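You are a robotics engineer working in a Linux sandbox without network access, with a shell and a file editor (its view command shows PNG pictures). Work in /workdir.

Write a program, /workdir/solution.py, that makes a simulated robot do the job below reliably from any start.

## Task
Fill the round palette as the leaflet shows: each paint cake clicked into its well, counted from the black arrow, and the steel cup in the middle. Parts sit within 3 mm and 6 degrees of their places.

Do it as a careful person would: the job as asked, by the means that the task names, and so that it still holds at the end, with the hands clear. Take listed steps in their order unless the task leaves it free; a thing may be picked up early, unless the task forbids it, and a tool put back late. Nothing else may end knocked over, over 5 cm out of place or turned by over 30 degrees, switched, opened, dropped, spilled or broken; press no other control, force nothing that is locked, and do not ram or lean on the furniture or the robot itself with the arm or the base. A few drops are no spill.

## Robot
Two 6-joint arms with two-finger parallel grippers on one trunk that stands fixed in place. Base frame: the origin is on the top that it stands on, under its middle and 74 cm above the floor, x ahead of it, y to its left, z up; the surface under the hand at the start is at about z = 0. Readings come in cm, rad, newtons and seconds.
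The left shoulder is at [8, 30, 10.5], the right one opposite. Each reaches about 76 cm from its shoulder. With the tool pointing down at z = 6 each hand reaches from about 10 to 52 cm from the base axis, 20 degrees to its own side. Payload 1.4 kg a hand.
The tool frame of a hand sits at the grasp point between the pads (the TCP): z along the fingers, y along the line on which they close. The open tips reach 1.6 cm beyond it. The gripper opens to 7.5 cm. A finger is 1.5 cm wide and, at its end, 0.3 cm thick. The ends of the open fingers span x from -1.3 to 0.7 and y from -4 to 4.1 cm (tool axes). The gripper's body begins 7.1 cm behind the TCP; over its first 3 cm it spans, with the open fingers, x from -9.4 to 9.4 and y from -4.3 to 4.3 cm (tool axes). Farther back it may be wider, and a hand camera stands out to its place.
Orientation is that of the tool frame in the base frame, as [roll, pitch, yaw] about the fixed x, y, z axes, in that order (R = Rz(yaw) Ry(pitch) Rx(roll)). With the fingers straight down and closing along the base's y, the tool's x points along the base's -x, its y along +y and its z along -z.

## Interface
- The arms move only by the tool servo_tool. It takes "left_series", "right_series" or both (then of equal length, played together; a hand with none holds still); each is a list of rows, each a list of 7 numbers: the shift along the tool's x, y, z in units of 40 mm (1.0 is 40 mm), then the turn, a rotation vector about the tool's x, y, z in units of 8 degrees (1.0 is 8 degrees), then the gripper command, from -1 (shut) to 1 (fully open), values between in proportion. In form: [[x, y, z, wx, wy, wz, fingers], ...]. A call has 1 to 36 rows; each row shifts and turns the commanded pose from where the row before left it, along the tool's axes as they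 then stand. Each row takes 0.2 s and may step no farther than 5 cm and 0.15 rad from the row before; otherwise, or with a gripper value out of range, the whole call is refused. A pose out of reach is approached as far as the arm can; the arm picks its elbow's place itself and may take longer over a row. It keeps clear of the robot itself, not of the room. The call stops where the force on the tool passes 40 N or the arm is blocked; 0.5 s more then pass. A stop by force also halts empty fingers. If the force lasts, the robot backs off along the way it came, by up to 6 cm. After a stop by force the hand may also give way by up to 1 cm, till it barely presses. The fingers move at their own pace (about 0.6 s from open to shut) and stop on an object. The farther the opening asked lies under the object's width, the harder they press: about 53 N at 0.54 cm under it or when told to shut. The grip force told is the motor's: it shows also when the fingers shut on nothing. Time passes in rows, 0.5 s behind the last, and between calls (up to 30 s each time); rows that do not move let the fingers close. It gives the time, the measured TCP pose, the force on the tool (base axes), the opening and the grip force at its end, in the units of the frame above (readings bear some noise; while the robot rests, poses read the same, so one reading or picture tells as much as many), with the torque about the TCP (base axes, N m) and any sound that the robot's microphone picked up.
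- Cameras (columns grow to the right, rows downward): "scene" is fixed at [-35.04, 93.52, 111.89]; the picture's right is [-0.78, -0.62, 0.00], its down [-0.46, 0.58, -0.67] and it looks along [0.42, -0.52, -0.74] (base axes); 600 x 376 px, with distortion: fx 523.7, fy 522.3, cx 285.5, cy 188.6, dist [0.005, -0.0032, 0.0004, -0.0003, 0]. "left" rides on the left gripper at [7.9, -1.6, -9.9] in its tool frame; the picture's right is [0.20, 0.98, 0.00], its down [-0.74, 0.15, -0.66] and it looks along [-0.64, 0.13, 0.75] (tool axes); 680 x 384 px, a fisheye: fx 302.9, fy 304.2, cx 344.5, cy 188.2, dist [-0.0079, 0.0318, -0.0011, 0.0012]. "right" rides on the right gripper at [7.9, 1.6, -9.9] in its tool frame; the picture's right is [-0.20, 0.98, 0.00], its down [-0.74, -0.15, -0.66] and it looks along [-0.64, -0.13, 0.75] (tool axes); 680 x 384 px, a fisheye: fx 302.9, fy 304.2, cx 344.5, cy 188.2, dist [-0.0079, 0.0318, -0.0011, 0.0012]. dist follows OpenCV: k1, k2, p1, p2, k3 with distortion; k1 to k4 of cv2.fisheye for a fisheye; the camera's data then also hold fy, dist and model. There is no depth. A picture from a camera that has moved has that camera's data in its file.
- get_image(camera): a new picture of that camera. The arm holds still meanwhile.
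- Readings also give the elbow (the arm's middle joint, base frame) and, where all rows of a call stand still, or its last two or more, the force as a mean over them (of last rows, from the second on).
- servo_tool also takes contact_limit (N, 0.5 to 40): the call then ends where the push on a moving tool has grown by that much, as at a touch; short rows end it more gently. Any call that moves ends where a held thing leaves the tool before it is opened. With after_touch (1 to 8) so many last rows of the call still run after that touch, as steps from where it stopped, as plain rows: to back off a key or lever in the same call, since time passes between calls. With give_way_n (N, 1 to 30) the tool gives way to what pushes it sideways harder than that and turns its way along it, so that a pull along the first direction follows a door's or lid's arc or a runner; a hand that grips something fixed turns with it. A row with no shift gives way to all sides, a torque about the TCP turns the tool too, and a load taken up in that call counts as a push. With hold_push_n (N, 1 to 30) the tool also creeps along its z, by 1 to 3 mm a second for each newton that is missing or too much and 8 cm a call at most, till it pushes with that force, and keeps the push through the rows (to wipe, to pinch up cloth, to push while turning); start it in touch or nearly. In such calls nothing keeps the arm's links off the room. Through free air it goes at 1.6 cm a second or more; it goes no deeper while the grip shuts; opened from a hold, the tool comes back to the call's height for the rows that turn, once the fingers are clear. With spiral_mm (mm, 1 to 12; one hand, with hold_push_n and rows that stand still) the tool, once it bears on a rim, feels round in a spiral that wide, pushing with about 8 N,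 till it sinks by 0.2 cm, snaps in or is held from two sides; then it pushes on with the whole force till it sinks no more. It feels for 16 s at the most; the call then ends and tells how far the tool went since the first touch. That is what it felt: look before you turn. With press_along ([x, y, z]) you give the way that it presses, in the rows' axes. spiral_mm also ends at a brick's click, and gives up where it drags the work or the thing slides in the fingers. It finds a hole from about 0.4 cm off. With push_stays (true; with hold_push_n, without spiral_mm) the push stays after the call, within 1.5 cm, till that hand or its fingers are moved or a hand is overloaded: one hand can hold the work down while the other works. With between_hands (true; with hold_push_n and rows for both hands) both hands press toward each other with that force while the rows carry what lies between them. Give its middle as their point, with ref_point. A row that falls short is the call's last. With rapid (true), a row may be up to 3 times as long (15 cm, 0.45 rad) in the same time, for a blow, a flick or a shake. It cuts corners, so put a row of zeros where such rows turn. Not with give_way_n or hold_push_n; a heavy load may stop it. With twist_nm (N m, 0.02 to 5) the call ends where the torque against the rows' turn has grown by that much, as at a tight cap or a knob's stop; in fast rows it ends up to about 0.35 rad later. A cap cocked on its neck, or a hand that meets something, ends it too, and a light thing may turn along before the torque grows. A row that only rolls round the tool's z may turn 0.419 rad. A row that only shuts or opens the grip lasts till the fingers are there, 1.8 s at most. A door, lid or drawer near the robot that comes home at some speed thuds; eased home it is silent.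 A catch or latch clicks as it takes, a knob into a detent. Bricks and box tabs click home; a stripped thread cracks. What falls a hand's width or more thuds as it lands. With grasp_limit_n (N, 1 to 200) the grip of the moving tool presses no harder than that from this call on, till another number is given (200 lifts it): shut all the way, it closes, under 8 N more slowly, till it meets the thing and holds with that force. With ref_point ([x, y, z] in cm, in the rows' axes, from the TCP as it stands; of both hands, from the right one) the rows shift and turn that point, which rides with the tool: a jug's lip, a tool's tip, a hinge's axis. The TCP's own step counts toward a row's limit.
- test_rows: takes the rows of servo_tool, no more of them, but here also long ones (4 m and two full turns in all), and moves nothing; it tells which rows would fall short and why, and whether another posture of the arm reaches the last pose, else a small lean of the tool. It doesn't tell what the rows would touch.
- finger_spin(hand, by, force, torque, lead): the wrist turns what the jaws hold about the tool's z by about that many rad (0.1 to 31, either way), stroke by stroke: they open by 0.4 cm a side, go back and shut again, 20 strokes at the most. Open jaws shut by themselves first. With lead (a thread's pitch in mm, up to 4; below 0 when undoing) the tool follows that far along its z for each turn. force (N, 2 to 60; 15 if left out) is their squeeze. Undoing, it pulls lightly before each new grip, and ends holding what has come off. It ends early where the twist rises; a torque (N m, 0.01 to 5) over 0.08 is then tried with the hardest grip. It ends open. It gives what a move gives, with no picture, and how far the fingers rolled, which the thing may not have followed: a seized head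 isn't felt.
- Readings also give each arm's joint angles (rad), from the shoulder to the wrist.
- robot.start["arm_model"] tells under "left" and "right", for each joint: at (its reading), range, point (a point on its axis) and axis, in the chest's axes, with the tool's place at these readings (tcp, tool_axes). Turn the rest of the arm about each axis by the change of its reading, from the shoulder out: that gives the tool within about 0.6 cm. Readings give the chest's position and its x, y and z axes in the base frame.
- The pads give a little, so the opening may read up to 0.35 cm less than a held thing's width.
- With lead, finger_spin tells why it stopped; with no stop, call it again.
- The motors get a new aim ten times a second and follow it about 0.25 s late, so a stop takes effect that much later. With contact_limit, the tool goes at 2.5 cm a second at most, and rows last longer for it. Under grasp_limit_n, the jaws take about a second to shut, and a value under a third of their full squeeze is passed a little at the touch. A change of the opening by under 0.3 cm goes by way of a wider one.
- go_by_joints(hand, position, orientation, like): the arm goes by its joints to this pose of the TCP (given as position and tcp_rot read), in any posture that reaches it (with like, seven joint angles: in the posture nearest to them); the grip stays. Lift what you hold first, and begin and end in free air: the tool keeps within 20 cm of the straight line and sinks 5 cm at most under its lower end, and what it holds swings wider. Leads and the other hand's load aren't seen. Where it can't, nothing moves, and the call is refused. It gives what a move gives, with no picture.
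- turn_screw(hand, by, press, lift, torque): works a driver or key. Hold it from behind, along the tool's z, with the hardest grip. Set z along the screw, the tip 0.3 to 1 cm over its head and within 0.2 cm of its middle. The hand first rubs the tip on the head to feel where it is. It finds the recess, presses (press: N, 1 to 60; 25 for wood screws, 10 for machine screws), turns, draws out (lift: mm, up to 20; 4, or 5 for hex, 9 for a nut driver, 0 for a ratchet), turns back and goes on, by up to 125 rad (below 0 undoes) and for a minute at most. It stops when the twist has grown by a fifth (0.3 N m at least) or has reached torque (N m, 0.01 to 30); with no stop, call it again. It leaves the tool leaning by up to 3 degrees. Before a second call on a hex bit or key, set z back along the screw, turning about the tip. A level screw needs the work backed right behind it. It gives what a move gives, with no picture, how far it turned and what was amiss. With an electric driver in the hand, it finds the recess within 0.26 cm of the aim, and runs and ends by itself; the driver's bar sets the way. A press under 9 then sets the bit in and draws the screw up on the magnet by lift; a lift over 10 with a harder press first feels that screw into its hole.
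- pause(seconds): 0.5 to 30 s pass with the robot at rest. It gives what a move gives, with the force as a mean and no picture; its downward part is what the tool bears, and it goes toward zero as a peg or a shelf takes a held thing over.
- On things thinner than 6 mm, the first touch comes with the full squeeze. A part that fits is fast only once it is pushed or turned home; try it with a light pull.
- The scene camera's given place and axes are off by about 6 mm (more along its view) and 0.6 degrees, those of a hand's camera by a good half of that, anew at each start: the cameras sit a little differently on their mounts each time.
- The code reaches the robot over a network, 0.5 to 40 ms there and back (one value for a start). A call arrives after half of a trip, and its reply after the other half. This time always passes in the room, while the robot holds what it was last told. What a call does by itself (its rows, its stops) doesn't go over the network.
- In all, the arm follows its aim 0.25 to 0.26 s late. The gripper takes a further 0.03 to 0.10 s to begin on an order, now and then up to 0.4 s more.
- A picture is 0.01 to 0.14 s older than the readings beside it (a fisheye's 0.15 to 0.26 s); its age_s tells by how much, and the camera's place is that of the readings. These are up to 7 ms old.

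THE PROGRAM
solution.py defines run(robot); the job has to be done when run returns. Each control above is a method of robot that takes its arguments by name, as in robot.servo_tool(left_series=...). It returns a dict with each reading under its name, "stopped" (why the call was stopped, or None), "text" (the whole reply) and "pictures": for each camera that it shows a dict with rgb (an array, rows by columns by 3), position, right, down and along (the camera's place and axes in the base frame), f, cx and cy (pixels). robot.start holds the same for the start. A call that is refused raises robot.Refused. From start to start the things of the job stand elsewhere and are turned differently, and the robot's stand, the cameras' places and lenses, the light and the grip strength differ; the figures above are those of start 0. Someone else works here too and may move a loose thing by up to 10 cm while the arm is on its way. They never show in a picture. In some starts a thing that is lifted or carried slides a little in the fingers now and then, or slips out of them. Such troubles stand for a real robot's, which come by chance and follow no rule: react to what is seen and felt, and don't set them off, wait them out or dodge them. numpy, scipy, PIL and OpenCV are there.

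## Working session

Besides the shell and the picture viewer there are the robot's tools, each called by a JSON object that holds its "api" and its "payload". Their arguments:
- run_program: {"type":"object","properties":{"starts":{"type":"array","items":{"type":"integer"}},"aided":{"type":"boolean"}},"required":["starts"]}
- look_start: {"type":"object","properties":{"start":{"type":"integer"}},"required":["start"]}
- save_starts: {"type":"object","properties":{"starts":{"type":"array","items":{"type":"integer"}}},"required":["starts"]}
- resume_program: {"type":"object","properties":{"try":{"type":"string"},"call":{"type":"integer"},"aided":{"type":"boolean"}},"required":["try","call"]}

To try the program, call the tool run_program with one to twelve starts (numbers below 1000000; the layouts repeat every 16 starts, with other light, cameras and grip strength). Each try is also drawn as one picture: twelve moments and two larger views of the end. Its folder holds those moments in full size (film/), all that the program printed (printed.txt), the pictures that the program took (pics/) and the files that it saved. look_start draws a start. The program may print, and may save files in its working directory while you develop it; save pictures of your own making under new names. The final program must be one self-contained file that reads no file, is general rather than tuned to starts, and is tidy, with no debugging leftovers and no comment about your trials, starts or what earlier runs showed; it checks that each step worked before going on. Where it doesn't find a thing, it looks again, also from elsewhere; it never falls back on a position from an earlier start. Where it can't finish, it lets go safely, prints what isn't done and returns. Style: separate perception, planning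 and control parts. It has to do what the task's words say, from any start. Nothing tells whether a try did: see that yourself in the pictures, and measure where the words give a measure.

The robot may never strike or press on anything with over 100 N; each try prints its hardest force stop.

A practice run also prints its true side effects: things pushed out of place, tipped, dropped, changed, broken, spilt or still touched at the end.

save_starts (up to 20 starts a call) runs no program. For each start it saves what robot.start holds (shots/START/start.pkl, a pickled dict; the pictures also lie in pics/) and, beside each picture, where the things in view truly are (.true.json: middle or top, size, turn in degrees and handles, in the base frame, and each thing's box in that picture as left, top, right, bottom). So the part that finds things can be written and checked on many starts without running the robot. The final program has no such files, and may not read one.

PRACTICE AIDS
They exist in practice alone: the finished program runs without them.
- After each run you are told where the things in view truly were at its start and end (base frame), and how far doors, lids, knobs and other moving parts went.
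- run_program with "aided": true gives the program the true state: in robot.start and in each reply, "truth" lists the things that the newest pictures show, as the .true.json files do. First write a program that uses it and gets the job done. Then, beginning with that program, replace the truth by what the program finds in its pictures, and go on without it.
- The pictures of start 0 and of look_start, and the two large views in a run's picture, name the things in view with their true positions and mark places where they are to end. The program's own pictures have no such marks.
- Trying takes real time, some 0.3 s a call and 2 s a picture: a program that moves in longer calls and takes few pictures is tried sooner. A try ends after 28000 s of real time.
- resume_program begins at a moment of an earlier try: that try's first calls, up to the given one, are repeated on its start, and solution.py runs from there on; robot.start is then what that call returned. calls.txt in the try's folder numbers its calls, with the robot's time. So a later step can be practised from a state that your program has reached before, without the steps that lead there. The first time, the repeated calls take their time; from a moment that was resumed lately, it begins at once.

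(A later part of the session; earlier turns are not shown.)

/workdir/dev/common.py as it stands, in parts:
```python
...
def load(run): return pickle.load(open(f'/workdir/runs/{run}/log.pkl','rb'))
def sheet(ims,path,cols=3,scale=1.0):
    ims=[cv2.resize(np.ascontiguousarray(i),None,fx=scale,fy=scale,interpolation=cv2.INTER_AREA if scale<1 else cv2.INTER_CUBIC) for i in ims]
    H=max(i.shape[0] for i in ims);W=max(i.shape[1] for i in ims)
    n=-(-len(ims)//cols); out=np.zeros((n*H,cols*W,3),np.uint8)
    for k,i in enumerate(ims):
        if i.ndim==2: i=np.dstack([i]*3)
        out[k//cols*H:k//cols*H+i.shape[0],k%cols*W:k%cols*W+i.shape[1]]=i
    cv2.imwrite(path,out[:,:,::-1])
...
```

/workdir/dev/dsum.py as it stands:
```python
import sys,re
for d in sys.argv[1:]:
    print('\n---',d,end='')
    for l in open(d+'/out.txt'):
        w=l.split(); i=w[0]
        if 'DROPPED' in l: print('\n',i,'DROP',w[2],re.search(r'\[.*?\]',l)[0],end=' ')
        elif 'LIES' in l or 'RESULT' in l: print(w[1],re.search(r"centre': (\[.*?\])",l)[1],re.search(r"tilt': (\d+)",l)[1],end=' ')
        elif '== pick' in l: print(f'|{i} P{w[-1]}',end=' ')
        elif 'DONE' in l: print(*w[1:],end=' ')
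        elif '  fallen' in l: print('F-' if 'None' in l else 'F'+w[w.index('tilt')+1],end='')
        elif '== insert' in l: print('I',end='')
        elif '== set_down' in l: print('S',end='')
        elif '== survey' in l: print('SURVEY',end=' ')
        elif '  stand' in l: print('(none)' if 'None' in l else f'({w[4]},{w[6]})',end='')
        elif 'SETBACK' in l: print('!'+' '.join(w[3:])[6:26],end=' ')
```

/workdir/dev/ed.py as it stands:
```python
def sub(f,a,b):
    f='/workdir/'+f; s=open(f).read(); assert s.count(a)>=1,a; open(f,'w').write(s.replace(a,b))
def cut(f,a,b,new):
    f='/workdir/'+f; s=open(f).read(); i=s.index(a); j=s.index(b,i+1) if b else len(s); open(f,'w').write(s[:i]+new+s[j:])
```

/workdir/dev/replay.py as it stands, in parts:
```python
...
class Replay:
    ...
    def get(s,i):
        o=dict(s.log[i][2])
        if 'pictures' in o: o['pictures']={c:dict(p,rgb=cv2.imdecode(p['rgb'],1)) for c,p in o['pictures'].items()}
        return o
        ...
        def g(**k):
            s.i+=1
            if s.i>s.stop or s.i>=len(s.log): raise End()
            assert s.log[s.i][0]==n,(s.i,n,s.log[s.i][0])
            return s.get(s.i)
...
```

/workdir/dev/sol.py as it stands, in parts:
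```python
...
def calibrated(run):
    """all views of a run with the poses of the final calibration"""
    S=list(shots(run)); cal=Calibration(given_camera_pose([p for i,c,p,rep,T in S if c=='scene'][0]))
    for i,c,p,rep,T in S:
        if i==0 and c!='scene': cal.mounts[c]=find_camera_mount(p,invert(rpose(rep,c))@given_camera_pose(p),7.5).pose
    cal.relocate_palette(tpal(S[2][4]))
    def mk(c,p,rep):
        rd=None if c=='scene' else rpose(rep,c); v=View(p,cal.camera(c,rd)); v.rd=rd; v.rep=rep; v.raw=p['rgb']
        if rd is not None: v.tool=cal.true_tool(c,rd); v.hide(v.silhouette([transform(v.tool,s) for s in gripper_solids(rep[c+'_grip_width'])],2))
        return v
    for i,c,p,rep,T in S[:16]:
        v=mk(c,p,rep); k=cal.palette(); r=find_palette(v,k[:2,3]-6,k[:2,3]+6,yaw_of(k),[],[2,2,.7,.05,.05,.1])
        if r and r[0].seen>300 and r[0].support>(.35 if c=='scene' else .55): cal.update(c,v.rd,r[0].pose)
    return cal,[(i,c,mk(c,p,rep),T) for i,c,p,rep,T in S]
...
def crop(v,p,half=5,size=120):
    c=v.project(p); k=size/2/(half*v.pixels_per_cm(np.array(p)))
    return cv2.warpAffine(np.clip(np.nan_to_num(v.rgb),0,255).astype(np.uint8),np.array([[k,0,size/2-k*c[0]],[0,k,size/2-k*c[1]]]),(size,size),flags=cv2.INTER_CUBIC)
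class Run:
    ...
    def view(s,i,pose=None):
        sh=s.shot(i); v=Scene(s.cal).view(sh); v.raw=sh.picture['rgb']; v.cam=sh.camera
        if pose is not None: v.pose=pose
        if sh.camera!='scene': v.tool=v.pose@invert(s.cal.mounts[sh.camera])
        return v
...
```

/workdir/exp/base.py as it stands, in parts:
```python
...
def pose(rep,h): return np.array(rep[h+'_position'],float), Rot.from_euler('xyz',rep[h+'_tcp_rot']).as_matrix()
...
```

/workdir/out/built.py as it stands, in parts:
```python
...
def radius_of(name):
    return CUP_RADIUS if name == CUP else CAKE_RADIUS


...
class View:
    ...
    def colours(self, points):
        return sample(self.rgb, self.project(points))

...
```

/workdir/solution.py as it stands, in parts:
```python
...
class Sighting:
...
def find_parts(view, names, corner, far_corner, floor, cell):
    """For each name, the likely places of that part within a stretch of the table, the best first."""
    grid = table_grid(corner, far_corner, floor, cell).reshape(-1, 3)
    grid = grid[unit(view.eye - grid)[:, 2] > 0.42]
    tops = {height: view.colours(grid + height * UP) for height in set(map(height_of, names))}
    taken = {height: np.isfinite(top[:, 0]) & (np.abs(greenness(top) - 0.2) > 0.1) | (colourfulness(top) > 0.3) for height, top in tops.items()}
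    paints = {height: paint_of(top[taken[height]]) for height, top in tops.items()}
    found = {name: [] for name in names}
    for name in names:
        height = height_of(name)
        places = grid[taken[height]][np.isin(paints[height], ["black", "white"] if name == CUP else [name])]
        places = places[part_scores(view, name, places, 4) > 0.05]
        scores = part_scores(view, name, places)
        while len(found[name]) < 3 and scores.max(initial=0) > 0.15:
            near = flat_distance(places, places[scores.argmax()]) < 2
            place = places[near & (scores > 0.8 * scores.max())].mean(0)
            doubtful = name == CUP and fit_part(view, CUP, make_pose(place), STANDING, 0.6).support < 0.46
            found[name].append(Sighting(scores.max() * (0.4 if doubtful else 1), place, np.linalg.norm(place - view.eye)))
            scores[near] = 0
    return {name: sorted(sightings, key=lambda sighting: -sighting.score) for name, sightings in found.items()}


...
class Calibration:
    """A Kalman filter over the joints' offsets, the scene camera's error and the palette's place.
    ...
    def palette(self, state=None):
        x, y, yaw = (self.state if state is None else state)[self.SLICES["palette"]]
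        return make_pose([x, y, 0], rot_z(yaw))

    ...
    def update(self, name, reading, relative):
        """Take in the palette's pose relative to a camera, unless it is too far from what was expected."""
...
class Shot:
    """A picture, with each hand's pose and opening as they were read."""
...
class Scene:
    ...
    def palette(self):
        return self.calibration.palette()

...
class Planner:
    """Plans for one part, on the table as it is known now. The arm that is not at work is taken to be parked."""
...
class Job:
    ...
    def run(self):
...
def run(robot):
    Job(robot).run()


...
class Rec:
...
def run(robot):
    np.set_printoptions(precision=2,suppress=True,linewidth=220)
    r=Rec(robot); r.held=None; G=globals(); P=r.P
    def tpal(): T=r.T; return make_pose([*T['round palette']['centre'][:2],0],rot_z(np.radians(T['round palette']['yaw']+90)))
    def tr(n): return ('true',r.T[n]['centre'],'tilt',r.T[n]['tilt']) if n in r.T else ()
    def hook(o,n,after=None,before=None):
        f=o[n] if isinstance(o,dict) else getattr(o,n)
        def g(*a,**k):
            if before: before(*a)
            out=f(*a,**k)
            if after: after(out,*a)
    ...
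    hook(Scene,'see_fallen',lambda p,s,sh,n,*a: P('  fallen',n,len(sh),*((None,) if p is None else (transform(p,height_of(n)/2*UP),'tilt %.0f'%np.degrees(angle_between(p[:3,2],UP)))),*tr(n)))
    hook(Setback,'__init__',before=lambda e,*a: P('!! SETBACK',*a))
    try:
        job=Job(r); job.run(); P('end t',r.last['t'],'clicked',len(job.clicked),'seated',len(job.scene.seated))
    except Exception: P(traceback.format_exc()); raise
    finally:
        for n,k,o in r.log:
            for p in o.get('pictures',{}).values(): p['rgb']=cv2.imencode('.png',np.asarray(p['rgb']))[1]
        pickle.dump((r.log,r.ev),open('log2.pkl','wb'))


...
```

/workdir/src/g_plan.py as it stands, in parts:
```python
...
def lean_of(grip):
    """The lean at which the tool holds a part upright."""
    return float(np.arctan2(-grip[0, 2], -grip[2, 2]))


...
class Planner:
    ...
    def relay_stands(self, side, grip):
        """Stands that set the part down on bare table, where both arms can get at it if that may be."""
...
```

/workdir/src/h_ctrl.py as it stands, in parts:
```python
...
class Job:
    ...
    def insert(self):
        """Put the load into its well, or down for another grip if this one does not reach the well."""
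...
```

{"api": "run_program", "payload": {"starts": [1,3,5,8,10,12], "aided": true}}

```text
start 1: the program ran to its end; ended at 1044 s after 679 calls; force stops 0; side effects: none; picture: runs/013_start1/film.png
truly, at the start (base frame, cm): round palette middle [34.2, -16.9, 1.0], turned -93.0 degrees; steel water cup middle [28.3, -37.7, 2.4], turned 18.0 degrees; yellow paint cake middle [44.4, -38.4, 0.9], turned -54.0 degrees; orange paint cake middle [10.6, -16.5, 0.9], turned -92.0 degrees; pink paint cake middle [28.4, 3.6, 1.5], turned 138.0 degrees; purple paint cake middle [35.7, 8.1, 1.5], turned 130.0 degrees; blue paint cake middle [37.0, -42.6, 1.5], turned 104.0 degrees; teal paint cake middle [51.5, 13.3, 0.9], turned 87.0 degrees; green paint cake middle [11.7, -10.1, 0.9], turned 132.0 degrees; brown paint cake middle [39.2, 0.2, 1.5], turned 88.0 degrees; black paint cake middle [13.5, -23.9, 0.9], turned 87.0 degrees; white paint cake middle [13.7, 10.9, 0.9], turned -178.0 degrees; second cake board middle [30.4, -40.2, 0.5], turned -84.0 degrees; colour wheel leaflet middle [57.3, -13.3, 13.3], turned -90.0 degrees; first cake board middle [30.7, 4.8, 0.5], turned -95.0 degrees
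truly, at the end (base frame, cm): round palette middle [34.2, -16.9, 1.0], turned -93.0 degrees; steel water cup middle [34.2, -17.0, 3.0], turned 48.0 degrees; yellow paint cake middle [44.4, -38.4, 0.9], turned -54.0 degrees; orange paint cake middle [10.6, -16.5, 0.9], turned -92.0 degrees; red paint cake middle [14.7, -41.5, 0.9], turned -148.0 degrees; pink paint cake middle [28.4, 3.6, 1.5], turned 138.0 degrees; purple paint cake middle [35.7, 8.1, 1.5], turned 130.0 degrees; blue paint cake middle [37.1, -42.6, 1.5], turned 104.0 degrees; teal paint cake middle [42.5, -7.5, 0.9], turned -31.0 degrees; green paint cake middle [11.7, -10.1, 0.9], turned 132.0 degrees; brown paint cake middle [39.2, 0.2, 1.5], turned 88.0 degrees; black paint cake middle [13.5, -23.9, 0.9], turned 87.0 degrees; white paint cake middle [41.4, -13.2, 2.1], turned 61.0 degrees; second cake board middle [30.4, -40.2, 0.5], turned -84.0 degrees; first cake board middle [30.7, 4.8, 0.5], turned -95.0 degrees
teal: it is not under the hand
teal: it is not under the hand
teal: it is not under the hand
teal: it is not under the hand
teal: it is not under the hand
teal: it is not under the hand
teal: it is not under the hand
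teal: it is not under the hand
teal: it is not under the hand
teal: it is not under the hand
teal: it is not under the hand
teal: it is not under the hand
teal: it is not under the hand
teal: it is not under the hand
teal: it is not under the hand
teal: it is not under the hand
teal: it is not under the hand
teal: it is not under the hand
white: it did not click
white: it did not click
white: it did not click
white: it did not click
white: it did not click
white: it did not click
white: it did not click
white: it did not click
white: it did not click
white: it did not click
white: it did not click
white: it did not click
white: it did not click
white: it did not click
white: it did not click
white: it did not click
cup: it is not where it was seen

start 3: the program ran to its end; ended at 965 s after 501 calls; force stops 0; side effects: none; picture: runs/013_start3/film.png
truly, at the start (base frame, cm): round palette middle [35.4, -2.1, 1.0], turned -87.0 degrees; steel water cup middle [37.4, -20.5, 2.4], turned -119.0 degrees; yellow paint cake middle [22.3, -29.1, 1.5], turned -22.0 degrees; orange paint cake middle [42.5, 34.4, 0.9], turned 151.0 degrees; red paint cake middle [27.1, -27.9, 1.5], turned 25.0 degrees; pink paint cake middle [34.5, 37.6, 0.9], turned 65.0 degrees; purple paint cake middle [37.3, 32.1, 0.9], turned -175.0 degrees; blue paint cake middle [5.9, -13.4, 0.9], turned 91.0 degrees; teal paint cake middle [20.9, -0.3, 0.9], turned 130.0 degrees; green paint cake middle [14.5, -0.9, 0.9], turned 45.0 degrees; brown paint cake middle [14.2, 24.8, 0.9], turned 97.0 degrees; black paint cake middle [36.7, -28.5, 1.5], turned -151.0 degrees; white paint cake middle [25.6, 16.2, 1.5], turned 63.0 degrees; second cake board middle [31.5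, -23.0, 0.5], turned -90.0 degrees; first cake board middle [31.5, 21.0, 0.5], turned -90.0 degrees; colour wheel leaflet middle [58.9, 2.7, 13.3], turned -89.0 degrees
truly, at the end (base frame, cm): round palette middle [35.4, -2.1, 1.0], turned -87.0 degrees; steel water cup middle [35.4, -2.1, 3.0], turned -29.0 degrees; yellow paint cake middle [22.3, -29.1, 1.5], turned -22.0 degrees; orange paint cake middle [42.5, 34.4, 0.9], turned 151.0 degrees; red paint cake middle [27.1, -27.9, 1.5], turned 25.0 degrees; pink paint cake middle [34.5, 37.6, 0.9], turned 65.0 degrees; purple paint cake middle [37.3, 32.1, 0.9], turned -175.0 degrees; blue paint cake middle [5.9, -13.4, 0.9], turned 91.0 degrees; teal paint cake middle [20.9, -0.3, 0.9], turned 130.0 degrees; green paint cake middle [14.5, -1.4, 0.9], turned 43.0 degrees; brown paint cake middle [4.9, 11.4, 1.3], turned 1.0 degrees; black paint cake middle [46.6, -20.1, 1.3], turned -69.0 degrees; white paint cake middle [25.6, 16.2, 1.5], turned 63.0 degrees; second cake board middle [31.5, -23.0, 0.5], turned -90.0 degrees; first cake board middle [31.5, 21.0, 0.5], turned -90.0 degrees
truly, parts that move: light switch rocker turns from -7 (shut) to 7 (open) degrees: 7 at the start, 7 to 7 on the way, 7 at the end
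brown: it does not show near where it fell
brown: it is not where it was seen
brown: it is not where it was seen
brown: it is not where it was seen
black: it is not where it was seen
black: it is not where it was seen
black: it is not where it was seen
black: it is not where it was seen

start 5: the program ran to its end; ended at 1081 s after 542 calls; force stops 0; side effects: none; picture: runs/013_start5/film.png
truly, at the start (base frame, cm): round palette middle [31.8, -4.8, 1.0], turned -90.0 degrees; steel water cup middle [37.1, -42.1, 1.8], turned 129.0 degrees; yellow paint cake middle [24.2, -23.9, 1.5], turned 109.0 degrees; orange paint cake middle [8.5, 14.1, 0.9], turned -137.0 degrees; red paint cake middle [34.9, -33.1, 1.5], turned -48.0 degrees; pink paint cake middle [39.6, 11.9, 1.5], turned -75.0 degrees; purple paint cake middle [28.7, 10.9, 1.5], turned -105.0 degrees; blue paint cake middle [2.9, -18.1, 0.9], turned -94.0 degrees; teal paint cake middle [34.9, 21.1, 1.5], turned -126.0 degrees; green paint cake middle [45.7, -17.6, 0.9], turned 71.0 degrees; brown paint cake middle [51.2, 16.8, 0.9], turned -107.0 degrees; black paint cake middle [33.9, -24.6, 1.5], turned -58.0 degrees; white paint cake middle [45.8, 25.0, 0.9], turned -64.0 degrees; second cake board middle [30.4, -26.6, 0.5], turned -94.0 degrees; first cake board middle [31.5, 16.0, 0.5], turned -90.0 degrees; colour wheel leaflet middle [59.8, -8.3, 13.3], turned -87.0 degrees
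truly, at the end (base frame, cm): round palette middle [31.8, -4.8, 1.0], turned -90.0 degrees; steel water cup middle [72.3, -62.1, 2.3], turned 121.0 degrees; yellow paint cake middle [24.2, -23.9, 1.5], turned 109.0 degrees; orange paint cake middle [8.5, 14.1, 0.9], turned -137.0 degrees; red paint cake middle [34.2, -32.9, 1.5], turned -22.0 degrees; pink paint cake middle [39.5, 11.9, 1.5], turned -75.0 degrees; purple paint cake middle [28.6, 10.9, 1.5], turned -105.0 degrees; blue paint cake middle [2.9, -18.1, 0.9], turned -94.0 degrees; teal paint cake middle [14.9, 8.1, 1.3], turned 177.0 degrees; green paint cake middle [36.0, -2.0, 2.1], turned -135.0 degrees; brown paint cake middle [51.2, 16.8, 0.9], turned -107.0 degrees; black paint cake middle [32.0, -4.7, 2.5], turned -101.0 degrees; white paint cake middle [45.8, 25.0, 0.9], turned -64.0 degrees; second cake board middle [30.4, -26.6, 0.5], turned -94.0 degrees; first cake board middle [31.4, 16.0, 0.5], turned -90.0 degrees
green: it is not under the hand
green: it does not show near where it fell
green: it does not show near where it fell
green: it does not show near where it fell
green: it does not show near where it fell
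black: it is not where it was seen
black: it is not under the hand
black: it is not where it was seen
black: it is not where it was seen
black: it is not where it was seen
cup: it does not show near where it fell
cup: it does not show near where it fell
cup: it does not show near where it fell
cup: it does not show near where it fell

start 8: the program crashed; ended at 1004 s after 517 calls; force stops 1, the hardest at 47 N; side effects: wheel cup is still touched; picture: runs/013_start8/film.png
truly, at the start (base frame, cm): round palette middle [28.8, 3.1, 1.0], turned 175.0 degrees; steel water cup middle [37.4, -14.2, 2.4], turned 12.0 degrees; yellow paint cake middle [44.4, -3.2, 0.9], turned -65.0 degrees; orange paint cake middle [27.5, 28.8, 1.5], turned -16.0 degrees; red paint cake middle [16.7, -12.3, 0.9], turned 27.0 degrees; pink paint cake middle [44.6, 11.8, 0.9], turned -104.0 degrees; purple paint cake middle [6.1, 12.2, 0.9], turned 10.0 degrees; blue paint cake middle [19.1, -31.0, 0.9], turned -178.0 degrees; teal paint cake middle [33.6, 42.7, 0.9], turned 72.0 degrees; green paint cake middle [39.2, -23.6, 1.5], turned 84.0 degrees; brown paint cake middle [34.0, 22.4, 1.5], turned 139.0 degrees; black paint cake middle [28.7, -31.4, 0.9], turned -73.0 degrees; white paint cake middle [16.0, 23.6, 0.9], turned -144.0 degrees; first cake board middle [31.5, 26.0, 0.5], turned -90.0 degrees; second cake board middle [31.5, -18.0, 0.5], turned -90.0 degrees; colour wheel leaflet middle [59.6, 6.9, 13.3], turned -89.0 degrees
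truly, at the end (base frame, cm): round palette middle [28.8, 3.1, 1.0], turned 175.0 degrees; steel water cup middle [-3.2, 17.8, 8.3], turned -110.0 degrees; yellow paint cake middle [45.6, -2.0, 0.9], turned -60.0 degrees; orange paint cake middle [21.8, -6.3, 0.9], turned -63.0 degrees; red paint cake middle [16.7, -12.3, 0.9], turned 27.0 degrees; pink paint cake middle [22.3, 7.7, 2.1], turned 35.0 degrees; purple paint cake middle [5.6, 12.6, 0.9], turned 11.0 degrees; blue paint cake middle [19.1, -31.0, 0.9], turned -178.0 degrees; teal paint cake middle [33.6, 42.7, 0.9], turned 72.0 degrees; green paint cake middle [15.1, -6.8, 1.3], turned 137.0 degrees; brown paint cake middle [13.1, 10.7, 1.3], turned 57.0 degrees; white paint cake middle [16.0, 23.6, 0.9], turned -144.0 degrees; second cake board middle [31.2, -17.5, 0.5], turned -88.0 degrees; first cake board middle [31.5, 26.0, 0.5], turned -90.0 degrees
black: it is not where it was seen
black: it is not where it was seen
black: a move was stopped (stopped in row 2 (left hand): the force on the tool passed its limit at 47 N (the readings are from after the stop); the commanded pose is now the measured one)
black: it is not where it was seen
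cup: there is no free spot to set it down
cup: there is no free spot to set it down
cup: there is no free spot to set it down
cup: there is no free spot to set it down
cup: there is no free spot to set it down
cup: there is no free spot to set it down
cup: there is no free spot to set it down
cup: there is no free spot to set it down
cup: there is no free spot to set it down
cup: there is no free spot to set it down
cup: there is no free spot to set it down
cup: there is no free spot to set it down
cup: there is no free spot to set it down
Traceback (most recent call last):
  File "solution.py", line 1885, in run
    job=Job(r); job.run(); P('end t',r.last['t'],'clicked',len(job.clicked),'seated',len(job.scene.seated))
                ~~~~~~~^^
  File "solution.py", line 1914, in drop_run
    self.park_all_but(None)
    ~~~~~~~~~~~~~~~~~^^^^^^
  File "solution.py", line 1507, in park_all_but
    self.travel(other, arm_pose(other, *PARKED))
    ~~~~~~~~~~~^^^^^^^^^^^^^^^^^^^^^^^^^^^^^^^^^
  File "solution.py", line 1501, in travel
    raise Setback("there is no free way for the arm")
<run_path>.Setback: there is no free way for the arm

start 10: the program ran to its end; ended at 1111 s after 538 calls; force stops 1, the hardest at 47 N; side effects: none; picture: runs/013_start10/film.png
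truly, at the start (base frame, cm): round palette middle [31.5, 4.0, 1.0], turned -90.0 degrees; steel water cup middle [29.8, -13.9, 2.4], turned -63.0 degrees; yellow paint cake middle [44.8, 0.6, 0.9], turned -101.0 degrees; orange paint cake middle [14.4, 8.3, 0.9], turned 103.0 degrees; red paint cake middle [13.5, 1.2, 0.9], turned 10.0 degrees; pink paint cake middle [24.4, 23.4, 1.5], turned -138.0 degrees; purple paint cake middle [45.3, 6.7, 0.9], turned 3.0 degrees; blue paint cake middle [38.6, -30.5, 0.9], turned 74.0 degrees; teal paint cake middle [15.8, 29.6, 0.9], turned 42.0 degrees; green paint cake middle [46.0, -6.4, 0.9], turned 144.0 degrees; brown paint cake middle [38.8, 25.4, 1.5], turned -115.0 degrees; black paint cake middle [12.8, -17.9, 0.9], turned -44.0 degrees; white paint cake middle [44.4, 21.9, 0.9], turned -13.0 degrees; first cake board middle [31.5, 26.0, 0.5], turned -90.0 degrees; second cake board middle [30.4, -17.5, 0.5], turned -86.0 degrees; colour wheel leaflet middle [60.1, 5.7, 13.3], turned -90.0 degrees
truly, at the end (base frame, cm): round palette middle [31.5, 4.0, 1.0], turned -90.0 degrees; steel water cup middle [42.3, -1.8, 2.3], turned -129.0 degrees; yellow paint cake middle [44.9, 0.7, 0.9], turned -100.0 degrees; orange paint cake middle [14.4, 8.3, 0.9], turned 103.0 degrees; red paint cake middle [18.4, -4.8, 0.9], turned 43.0 degrees; pink paint cake middle [24.3, 23.5, 1.5], turned -138.0 degrees; purple paint cake middle [45.3, 6.7, 0.9], turned 3.0 degrees; blue paint cake middle [38.6, -30.5, 0.9], turned 74.0 degrees; teal paint cake middle [15.8, 29.6, 0.9], turned 42.0 degrees; green paint cake middle [46.0, -6.4, 0.9], turned 144.0 degrees; brown paint cake middle [38.7, 25.4, 1.5], turned -115.0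 degrees; black paint cake middle [21.2, -7.5, 1.3], turned -21.0 degrees; white paint cake middle [44.4, 21.9, 0.9], turned -13.0 degrees; first cake board middle [31.4, 26.1, 0.5], turned -90.0 degrees; second cake board middle [30.4, -17.5, 0.5], turned -86.0 degrees
red: it does not show near where it fell
red: it does not show near where it fell
red: it does not show near where it fell
red: it does not show near where it fell
black: it is not under the hand
black: a move was stopped (stopped in row 2 (left hand): the force on the tool passed its limit at 47 N (the readings are from after the stop); the commanded pose is now the measured one)
black: it is not where it was seen
black: it is not where it was seen
black: it is not where it was seen
black: it is not where it was seen
cup: no hand can bring it to its well
cup: it is not where it was seen
cup: no hand can bring it to its well
cup: it does not show near where it fell

start 12: the program ran to its end; ended at 690 s after 356 calls; force stops 0; side effects: wheel cup is still touched; picture: runs/013_start12/film.png
truly, at the start (base frame, cm): round palette middle [31.5, -6.0, 1.0], turned -90.0 degrees; steel water cup middle [32.9, -43.1, 1.8], turned 8.0 degrees; yellow paint cake middle [15.6, -24.7, 0.9], turned 29.0 degrees; orange paint cake middle [25.7, 29.2, 0.9], turned 72.0 degrees; pink paint cake middle [15.7, -12.4, 0.9], turned -38.0 degrees; purple paint cake middle [9.6, 16.2, 0.9], turned -6.0 degrees; blue paint cake middle [17.3, -4.3, 0.9], turned 143.0 degrees; teal paint cake middle [8.0, -2.1, 0.9], turned -71.0 degrees; green paint cake middle [41.7, -22.9, 1.5], turned -101.0 degrees; black paint cake middle [31.7, -30.0, 1.5], turned -63.0 degrees; white paint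 cake middle [45.1, -5.8, 0.9], turned 95.0 degrees; second cake board middle [33.3, -26.7, 0.5], turned -93.0 degrees; first cake board middle [34.6, 15.4, 0.5], turned -96.0 degrees; colour wheel leaflet middle [59.5, -5.7, 13.3], turned -89.0 degrees; light switch rocker middle [73.6, 30.0, 40.3], turned to 7.0 degrees (shut -7.0, open 7.0)
truly, at the end (base frame, cm): round palette middle [31.5, -6.0, 1.0], turned -90.0 degrees; steel water cup middle [13.8, -42.1, 11.1], turned 76.0 degrees; yellow paint cake middle [15.6, -24.7, 0.9], turned 29.0 degrees; orange paint cake middle [25.7, 29.2, 0.9], turned 72.0 degrees; red paint cake middle [14.8, -39.4, 0.9], turned -61.0 degrees; pink paint cake middle [27.5, -12.9, 2.1], turned -55.0 degrees; purple paint cake middle [9.6, 16.2, 0.9], turned -6.0 degrees; blue paint cake middle [17.3, -4.3, 0.9], turned 143.0 degrees; teal paint cake middle [5.2, -18.4, 1.3], turned -113.0 degrees; green paint cake middle [41.7, -22.9, 1.5], turned -101.0 degrees; brown paint cake middle [16.9, 26.0, 0.9], turned 85.0 degrees; black paint cake middle [48.3, -18.7, 1.3], turned -177.0 degrees; white paint cake middle [45.1, -5.8, 0.9], turned 95.0 degrees; second cake board middle [33.3, -26.7, 0.5], turned -93.0 degrees; first cake board middle [34.5, 15.4, 0.5], turned -96.0 degrees
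truly, parts that move: light switch rocker turns from -7 (shut) to 7 (open) degrees: 7 at the start, 7 to 7 on the way, 7 at the end
black: it is not where it was seen
black: it is not where it was seen
black: it is not where it was seen
black: it does not show near where it fell
cup: there is no free spot to set it down
cup: there is no free spot to set it down
cup: there is no free spot to set it down
cup: there is no free spot to set it down
cup: there is no free spot to set it down
cup: there is no free spot to set it down
cup: there is no free spot to set it down
cup: there is no free spot to set it down
cup: there is no free spot to set it down
cup: there is no free spot to set it down
cup: there is no free spot to set it down
cup: there is no free spot to set it down
cup: there is no free spot to set it down
cup: there is no free spot to set it down
cup: there is no free spot to set it down
cup: there is no free spot to set it down
cup: there is no free spot to set it down
```

```bash
cd /workdir && python dev/dsum.py runs/013_* | cut -c1-520; cat dev/show.py; cat dev/replay.py
```

```text
--- runs/013_start1SURVEY |28 P0 (0.45,-0.40)(0.45,-0.61)RESULT [51.5, 13.3, 7.8] 1 
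 47 DROP teal [41.3  -3.11  9.95] LIES [42.5, -7.5, 0.9] 180 |48 P180 !is no free way for t F180(-2.39,0.20)!not under the hand |61 P180 !is no free way for t F180(-2.39,0.41)!not under the hand |73 P180 !is no free way for t F180(-2.39,0.20)!not under the hand |85 P180 !is no free way for t F180(-2.39,0.41)!not under the hand |97 P180 !is no free way for t F180(-2.39,0.41)!not under the hand |109 P180 !is no free way for t F180(-2.39,0.41)!not under the hand |121 P180 !is no free way for t F180(-2.39,0.20)!not und
 277 DROP white [13.39 11.58  9.65] LIES [19.8, 15.7, 0.9] 180 |278 P180 F0F0(0.30,0.00)I(0.30,-0.00)(0.15,-0.00)! not click (0.15,0.00)! not click (0.15,0.00)! not click (0.15,0.00)! not click (0.15,0.00)! not click (0.15,0.00)! not click (0.15,0.00)! not click (0.15,0.00)! not click (0.15,0.00)! not click (0.15,0.00)! not click (0.15,0.00)! not click (0.15,0.00)! not click (0.15,0.00)! not click (0.15,0.00)! not click (0.15,-0.00)! not click (0.15,0.00)! not click RESULT [41.4, -13.2, 2.1] 180 DONE white False |5
 565 DROP cup [ 30.42 -36.89   9.67] LIES [31.6, -39.2, 2.4] 0 |566 P0 F0(0.15,0.00)RESULT [31.5, -39.4, 8.5] 0 
 586 DROP cup [ 33.55 -38.19  10.12] LIES [37.8, -57.8, 1.8] 0 |587 P0 F90(1.57,-0.28)!not where it was see SURVEY F-F0|629 P0 !is no free way for t F0(0.15,0.00)RESULT [37.8, -57.9, 8.1] 0 
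 650 DROP cup [ 40.6  -56.32   9.47] LIES [42.3, -56.8, 1.8] 0 |651 P0 !is no free way for t F0(0.30,0.00)I(0.30,0.00)RESULT [34.2, -17.0, 3.0] 0 DONE cup True 
--- runs/013_start10SURVEY |28 P0 (0.15,0.00)RESULT [13.4, 1.2, 7.3] 0 
 41 DROP red [12.86  1.54  9.93] LIES [18.4, -4.8, 0.9] 180 |42 P180 F180F-!s not show near wher SURVEY F180|90 P180 F-!s not show near wher SURVEY F180|128 P180 F-!s not show near wher SURVEY F180|167 P180 F-!s not show near wher RESULT [18.4, -4.8, 0.9] 180 DONE red False |175 P0 (0.30,-0.61)!not under the hand |181 P0 (0.30,-0.61)(0.15,0.00)RESULT [11.7, -10.9, 6.6] 1 
 197 DROP black [23.2  -1.7   9.22] LIES [21.2, -7.5, 1.3] 90 |198 P90 F135F180F150(2.17,0.04)! was stopped (stoppe |235 P90 F180(2.54,0.97)!not where it was see SURVEY F180F180|276 P90 F165(-2.15,0.51)!not where it was see SURVEY F165F180|320 P90 F180F180(2.54,0.97)!not where it was see SURVEY F180F180|370 P90 F165(-2.15,0.51)!not where it was see RESULT [21.2, -7.5, 1.3] 90 DONE black False |383 P0 (0.15,0.00)RESULT [29.9, -14.0, 8.7] 0 
 395 DROP cup [ 29.59 -13.82   9.13] LIES [42.3, -1.8, 2.3] 91 |396 P91 F90!is no free way for t F90(none)!d can bring it to it SURVEY F45F180F165|441 P91 F90F90(1.27,0.37)!not where it was see SURVEY F90F180F180|491 P91 !is no free way for t F90(none)!d can bring it to it SURVEY F45F180F180|528 P91 F-!s not show near wher RESULT [42.3, -1.8, 2.3] 91 DONE cup False 
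--- runs/013_start12SURVEY |28 P0 (0.15,-0.20)RESULT [15.7, -12.4, 7.2] 0 
 40 DROP pink [25.07 -9.39  9.12] LIES [27.8, -9.2, 2.1] 0 |41 P0 F0(0.15,0.00)I(0.15,0.00)RESULT [27.5, -12.9, 2.1] 0 DONE pink True |68 P0 (0.15,0.00)RESULT [31.6, -30.0, 7.7] 0 
 80 DROP black [ 31.11 -23.89   9.91] LIES [48.3, -18.7, 1.3] 90 |81 P90 F180!is no free way for t F165(2.28,-1.40)!not where it was see SURVEY F135|129 P90 !is no free way for t F165(2.28,-1.40)!not where it was see SURVEY F135|168 P90 !is no free way for t F165(2.28,-1.40)!not where it was see SURVEY F165|208 P90 F180F180F180(-2.39,1.02)S(-2.38,1.38)|250 P90 F-!s not show near wher RESULT [48.3, -18.7, 1.3] 90 DONE black False |259 P0 (0.15,0.00)RESULT [32.3, -42.9, 8.5] 1 
 272 DROP cup [ 31.57 -22.01   9.49] LIES [29.5, -32.1, 2.9] 90 |273 P90 F90F90(1.27,-0.47)S(1.27,0.00)|305 P0 F0(0.15,0.00)RESULT [17.3, 6.7, 7.9] 0 
 327 DROP cup [17.72  5.76  9.89] LIES [20.7, 18.5, 1.8] 180 |328 P180 F180F180(-2.39,-0.00)S(none)!is no free spot to s S(none)!is no free spot to s S(none)!is no free spot to s S(none)!is no free spot to s S(none)!is no free spot to s S(none)!is no free spot to s S(none)!is no free spot to s S(none)!is no free spot to s S(none)!is no free spot to s S(none)!is no free spot to s S(none)!is no free spot to s S(none)!is no free spot to s S(none)!is no free spot to s S(none)!is no free spot to s S(none)!is no free spo
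--- runs/013_start3SURVEY |28 P0 (0.00,0.59)RESULT [14.3, 24.8, 7.5] 0 
 41 DROP brown [26.57  8.6  10.16] LIES [4.9, 11.4, 1.3] 90 |42 P90 F-!s not show near wher SURVEY F45|81 P90 !is no free way for t F0(0.15,0.00)!not where it was see SURVEY F45|121 P90 !is no free way for t F0(0.15,0.00)!not where it was see SURVEY F45|162 P90 !is no free way for t F0(0.15,0.00)!not where it was see RESULT [4.9, 11.4, 1.3] 90 DONE brown False |172 P0 (0.30,0.00)RESULT [37.1, -28.5, 7.7] 0 
 185 DROP black [ 35.   -21.05  10.16] LIES [37.6, -21.0, 2.3] 90 |186 P90 F135F180(2.54,-0.78)!not where it was see SURVEY F45F150|235 P90 F180(2.54,-0.78)!not where it was see SURVEY F45F180|277 P90 F180(2.54,1.17)!not where it was see SURVEY F45F150|319 P90 F180(2.54,-0.78)!not where it was see RESULT [37.6, -21.0, 2.3] 90 DONE black False |330 P0 (0.15,-0.00)RESULT [37.5, -20.6, 8.4] 0 
 342 DROP cup [ 36.18 -21.23  10.33] LIES [46.4, -20.5, 1.8] 180 |343 P180 F180!is no free way for t F180(-2.39,-0.00)S(-2.38,1.18)|372 P90 F90(-0.82,1.27)S(-0.83,-1.18)|396 P0 F0(0.15,0.00)RESULT [12.7, -11.9, 7.8] 0 
 417 DROP cup [18.58 -8.82  9.17] LIES [21.6, -11.4, 1.8] 0 |418 P0 F0(0.15,0.00)RESULT [21.8, -11.4, 8.1] 0 
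 444 DROP cup [29.2  -6.09 10.16] LIES [32.9, -7.1, 3.5] 14 |445 P14 F15(0.26,0.01)S(0.25,0.00)|471 P0 F0(0.15,0.00)I(0.15,0.00)RESULT [35.4, -2.1, 3.0] 0 DONE cup True 
--- runs/013_start5SURVEY |28 P0 (0.15,-0.20)(0.30,-0.00)!not under the hand |37 P0 (0.30,-0.00)(0.45,-0.40)RESULT [47.7, -11.7, 7.2] 1 
 55 DROP green [37.3  -8.01 10.01] LIES [36.0, -2.0, 2.1] 180 |56 P180 !is no free way for t F-!s not show near wher SURVEY F180|93 P180 !is no free way for t F-!s not show near wher SURVEY F180|129 P180 !is no free way for t F-!s not show near wher SURVEY F180|166 P180 !is no free way for t F-!s not show near wher RESULT [36.0, -2.0, 2.1] 180 DONE green False |172 P0 (0.15,0.00)RESULT [34.1, -24.6, 7.7] 0 
 184 DROP black [31.4  -5.23  9.42] LIES [32.0, -4.7, 2.5] 90 |185 P90 !is no free way for t F120F135F180(-2.39,0.21)!not where it was see SURVEY F150F180|241 P90 F150(2.34,0.27)S(2.34,-0.42)|269 P90 F135F180(-2.39,-0.00)!not under the hand |292 P90 F165(-2.13,0.65)!not where it was see SURVEY F180F180|336 P90 !is no free way for t F180(-2.39,0.20)!not where it was see SURVEY F150F180|376 P90 F180(-2.39,0.00)!not where it was see RESULT [32.0, -4.7, 2.5] 90 DONE black False |387 P0 (0.15,0.00)RESULT [36.7, -41.9, 8
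 399 DROP cup [ 35.29 -42.53   9.2 ] LIES [38.9, -41.6, 1.8] 0 |400 P0 F0(0.15,0.00)RESULT [38.4, -41.7, 8.5] 0 
 420 DROP cup [ 35.31 -31.26  10.05] LIES [72.3, -62.1, 2.3] 91 |421 P91 F-!s not show near wher SURVEY F150F-F180|460 P91 F-!s not show near wher SURVEY F180F150F180|498 P91 !is no free way for t F-!s not show near wher SURVEY F180F-F180|535 P91 !is no free way for t F-!s not show near wher RESULT [72.3, -62.1, 2.3] 91 DONE cup False 
--- runs/013_start8SURVEY |28 P0 (0.15,0.00)RESULT [44.2, 12.1, 7.4] 0 
 41 DROP pink [44.41 11.89 10.12] LIES [48.5, 15.0, 1.3] 90 |42 P90 !is no free way for t F90(2.02,0.09)S(2.02,0.62)|65 P90 F90(-0.82,1.19)S(-0.81,-0.97)|89 P0 F0(0.15,-0.20)I(0.15,0.00)RESULT [22.3, 7.7, 2.1] 0 DONE pink True |117 P0 (0.15,0.00)(0.15,0.00)RESULT [28.7, -31.5, 7.4] 1 
 132 DROP black [29.1   3.16 10.42] LIES [28.7, 3.2, 2.1] 0 |133 P0 !is no free way for t F135F150(2.47,0.00)S(2.47,0.62)|164 P0 F180F165F120(1.80,0.31)!not where it was see SURVEY F150|222 P0 F165(-2.13,0.16)!not where it was see SURVEY F135|264 P0 !is no free way for t F135(2.21,-0.18)S(2.42,-0.41)|287 P0 F120F165F135(2.06,0.38)S(2.16,0.00)|328 P0 F135F165F150(2.06,0.94)! was stopped (stoppe |365 P0 F90(-0.82,1.15)!not where it was see SURVEY F0|408 P0 !is no free way for t F0(0.15,0.00)I(0.15,0.00)RESULT [35.4, 
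 449 DROP cup [35.01 -8.68  9.43] LIES [42.9, -1.5, 2.6] 154 |450 P154 !is no free way for t F135!is no free way for t F135(2.52,0.49)S(2.52,-0.20)|478 P90 F90(-0.82,-0.26)S(-0.81,1.36)|503 P180 !is no free way for t F180(2.54,-1.17)S(none)!is no free spot to s S(none)!is no free spot to s S(none)!is no free spot to s S(none)!is no free spot to s S(none)!is no free spot to s S(none)!is no free spot to s S(none)!is no free spot to s S(none)!is no free spot to s S(none)!is no free spot to s S(none)!is no free spot to
from sol import *
ims=[]; Rs={}
for a in sys.argv[1:]:
    name,I=a.split(':'); R=Rs.get(name) or Run(name); Rs={name:R}
    for i in map(int,I.split(',')):
        while not R.log[i][2].get('pictures'): i+=1
        v=R.view(i); P=[]
        for k,j,n,vp,fp,sup,ok in R.ev:
            if j==i:
                v.pose=vp
                c=part_edges(n,transform(invert(fp),v.eye)) if k=='fit' else np.vstack([PLATE_EDGE,ARROW_EDGE]+[ring_contour(n) for n in PARTS])[::2]
                P.append(v.project(transform(fp,c[:,0])))
        ims.append(cv2.putText(draw(v.raw,P,1),f'{name}:{i}',(5,15),0,.5,(255,255,0)))
sheet(ims,'out/a.png',min(len(ims),2 if len(ims)<5 else 3))
from sol import *
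class End(Exception): pass
class Replay:
    class Refused(Exception): pass
    def __init__(s,name,stop=10**9):
        s.log=pickle.load(open(f'/workdir/runs/{name}/log2.pkl','rb'))[0]; s.i=0; s.stop=stop; s.start=s.get(0)
    def get(s,i):
        o=dict(s.log[i][2])
        if 'pictures' in o: o['pictures']={c:dict(p,rgb=cv2.imdecode(p['rgb'],1)) for c,p in o['pictures'].items()}
        return o
    def __getattr__(s,n):
        def g(**k):
            s.i+=1
            if s.i>s.stop or s.i>=len(s.log): raise End()
            assert s.log[s.i][0]==n,(s.i,n,s.log[s.i][0])
            return s.get(s.i)
        return g
def replay(name,stop):
    r=Replay(name,stop); j=Job(r)
    try: j.run()
    except End: pass
    return jTraceback (most recent call last):
  File "/workdir/dev/dsum.py", line 5, in <module>
    w=l.split(); i=w[0]
                   ~^^^
IndexError: list index out of range
```

```bash
cd /workdir && cp solution.py out/sol_013.py && cat > dev/mk_fall.py <<'EOF'
"""replay drop-harness runs and store each see_fallen / relay_stands call"""
from replay import *
import os,copy,io,contextlib
code=open(sys.argv[1]).read(); os.makedirs('/tmp/rp',exist_ok=True); os.chdir('/tmp/rp')
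def plain(s):
    d=copy.deepcopy({k:v for k,v in s.__dict__.items() if k not in('calibration','sightings')}); d['cal']=copy.deepcopy(s.calibration.__dict__)
    d['sightings']={n:[(x.score,x.place,x.distance) for x in L] for n,L in s.sightings.items()}; return d
for name in sys.argv[2:]:
    m=types.ModuleType('m'); sys.modules['m']=m; exec(code.replace("pickle.dump((r.log,r.ev),open('log2.pkl','wb'))","pass").replace("r=Rec(robot);","global R; r=R=Rec(robot);"),m.__dict__)
    out=[]; rel=[]; seen={}; f=m.Scene.see_fallen; g=m.Planner.relay_stands
    def sf(s,shots,n,stretch):
        key=(n,tuple(np.round(np.array(m.R.T[n]['centre'])/2)),m.R.T[n]['tilt'],len(shots)>5); seen[key]=seen.get(key,0)+1
        if seen[key]<=(1 if key[3] else 2): out.append(dict(run=name,i=len(m.R.log)-1,name=n,scene=plain(s),stretch=stretch,T=copy.deepcopy(m.R.T),shots=[(x.camera,dict(x.picture,rgb=cv2.imencode('.png',x.picture['rgb'])[1]),x.readings,x.openings) for x in shots]))
        return f(s,shots,n,stretch)
    def rs(p,side,grip):
        rel.append((len(m.R.log)-1,plain(p.scene),p.name,side,grip)); return g(p,side,grip)
    m.Scene.see_fallen=sf; m.Planner.relay_stands=rs
    try:
        with contextlib.redirect_stdout(io.StringIO()): m.run(Replay(name))
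    except Exception as e: print(name,repr(e)[:100])
    pickle.dump((out,rel),open(f'/workdir/out/fall_{name}.pkl','wb')); print(name,len(out),len(rel))
EOF
cat >> dev/sol.py <<'EOF'
def mkscene(d):
    c=Calibration.__new__(Calibration); c.__dict__.update(d['cal']); s=Scene(c); s.__dict__.update({k:v for k,v in d.items() if k!='cal'})
    s.sightings={n:[Sighting(*x) for x in L] for n,L in d['sightings'].items()}; return s
def falls(pat='*'):
    for f in sorted(glob.glob(f'/workdir/out/fall_{pat}.pkl')):
        for d in pickle.load(open(f,'rb'))[0]:
            d['S']=mkscene(d['scene']); d['get']=lambda d=d:[Shot(c,dict(p,rgb=cv2.imdecode(p['rgb'],1)),r,o) for c,p,r,o in d['shots']]
            d['true']=np.array(d['T'][d['name']]['centre'])+np.r_[d['S'].palette[:2,3]-d['T']['round palette']['centre'][:2],0]; d['tilt']=d['T'][d['name']]['tilt']
            yield d
EOF
export OMP_NUM_THREADS=1 OPENBLAS_NUM_THREADS=1
(timeout 570 python dev/mk_fall.py out/sol_013.py 013_start1 013_start3 013_start5 &  timeout 570 python dev/mk_fall.py out/sol_013.py 013_start8 013_start10 013_start12; wait)
```

```text
(no output)
```

```bash
cd /workdir && python - <<'EOF'
import sys; sys.path.insert(0,'dev')
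from ed import *
# skip the slow search in the replay: search only around the logged result
sub('dev/mk_fall.py',"        return f(s,shots,n,stretch)","""        l=LOG.pop(0)
        if 'None' in l: return None
        p=np.array(re.search(r'\\[(.*?)\\]',l)[1].split(),float); k=1.3*radius_of(n); lo=stretch[0]+k*np.maximum(np.floor((p[:2]-stretch[0])/k)-1,0)
        return f(s,shots,n,np.array([lo,np.minimum(lo+3.5*k,stretch[1])]))""")
sub('dev/mk_fall.py',"    out=[]; rel","    LOG=[l for l in open(f'/workdir/runs/{name}/out.txt') if '  fallen' in l]\n    out=[]; rel")
sub('dev/mk_fall.py',"print(name,len(out),len(rel))","print(name,len(out),len(rel),flush=True)")
EOF
export OMP_NUM_THREADS=1 OPENBLAS_NUM_THREADS=1
time (timeout 570 python dev/mk_fall.py out/sol_013.py 013_start1 013_start3 013_start5 &  timeout 570 python dev/mk_fall.py out/sol_013.py 013_start8 013_start10 013_start12; wait); ls -la out/fall*; nproc; uptime
```

```text
013_start1 10 0
013_start8 Setback('there is no free way for the arm')
013_start8 10 23
013_start10 AssertionError((278, 'get_image', 'servo_tool'))
013_start10 6 0
013_start3 13 3
013_start12 9 22
013_start5 10 1
-rw-r--r-- 1 agent agent 20853190 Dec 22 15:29 out/fall_013_start1.pkl
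-rw-r--r-- 1 agent agent 17762092 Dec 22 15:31 out/fall_013_start10.pkl
-rw-r--r-- 1 agent agent 17440966 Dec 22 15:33 out/fall_013_start12.pkl
-rw-r--r-- 1 agent agent 26994031 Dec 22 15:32 out/fall_013_start3.pkl
-rw-r--r-- 1 agent agent 26800615 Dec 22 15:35 out/fall_013_start5.pkl
-rw-r--r-- 1 agent agent 17906398 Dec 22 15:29 out/fall_013_start8.pkl
1
 15:35:38 up  4:16,  0 users,  load average: 1.24, 2.08, 1.94
real	8m13.858s
user	14m6.378s
sys	0m11.817s
```

```bash
cd /workdir && cat > dev/t_fall0.py <<'EOF'
from sol import *
ims=[]; seen=set()
for d in falls():
    k=(d['run'],d['name'],tuple(np.round(d['true']/3)))
    if len(d['shots'])>5 or k in seen or d['name']=='cup' and d['tilt']<5: continue
    V=[d['S'].view(s) for s in d['get']()]; V=[v for v in V if np.isfinite(v.colours(d['true'][None])).all()]
    if len(V)<2: continue
    seen.add(k); V=(V*2)[:3]
    ims.append(cv2.putText(np.hstack([crop(v,d['true'],3*radius_of(d['name'])**.5,100) for v in V]),f"{d['run'][9:]}:{d['i']} {d['name']} {d['tilt']}",(2,12),0,.45,(255,0,0)))
sheet(ims,'out/a.png',4)
for f in ('8','12'):
    i,sc,n,side,grip=pickle.load(open(f'out/fall_013_start{f}.pkl','rb'))[1][-1]; p=Planner(mkscene(sc),n); st=p.relay_stands(side,grip)
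    print(f,side,lean_of(grip),grip[:3,3],len(st),[(s.pose[:3,3],round(s.cost,1)) for s in st[:2]])
EOF
python dev/t_fall0.py; grep -A8 "^3[34][0-9] == set_down" runs/013_start12/out.txt | head -12 | cut -c1-260
```

```text
8 left 2.5405796768510402 [ 1.03 -0.   -0.73] 11 [(array([  8.09, -13.45,   3.01]), np.float64(1.0)), (array([  8.19, -13.48,   3.01]), np.float64(1.1))]
12 right -2.3849175816487076 [-1.35  0.   -0.53] 2 [(array([ -0.5 , -14.1 ,   2.96]), np.float64(3.6)), (array([ -0.51, -13.99,   2.96]), np.float64(3.9))]
```

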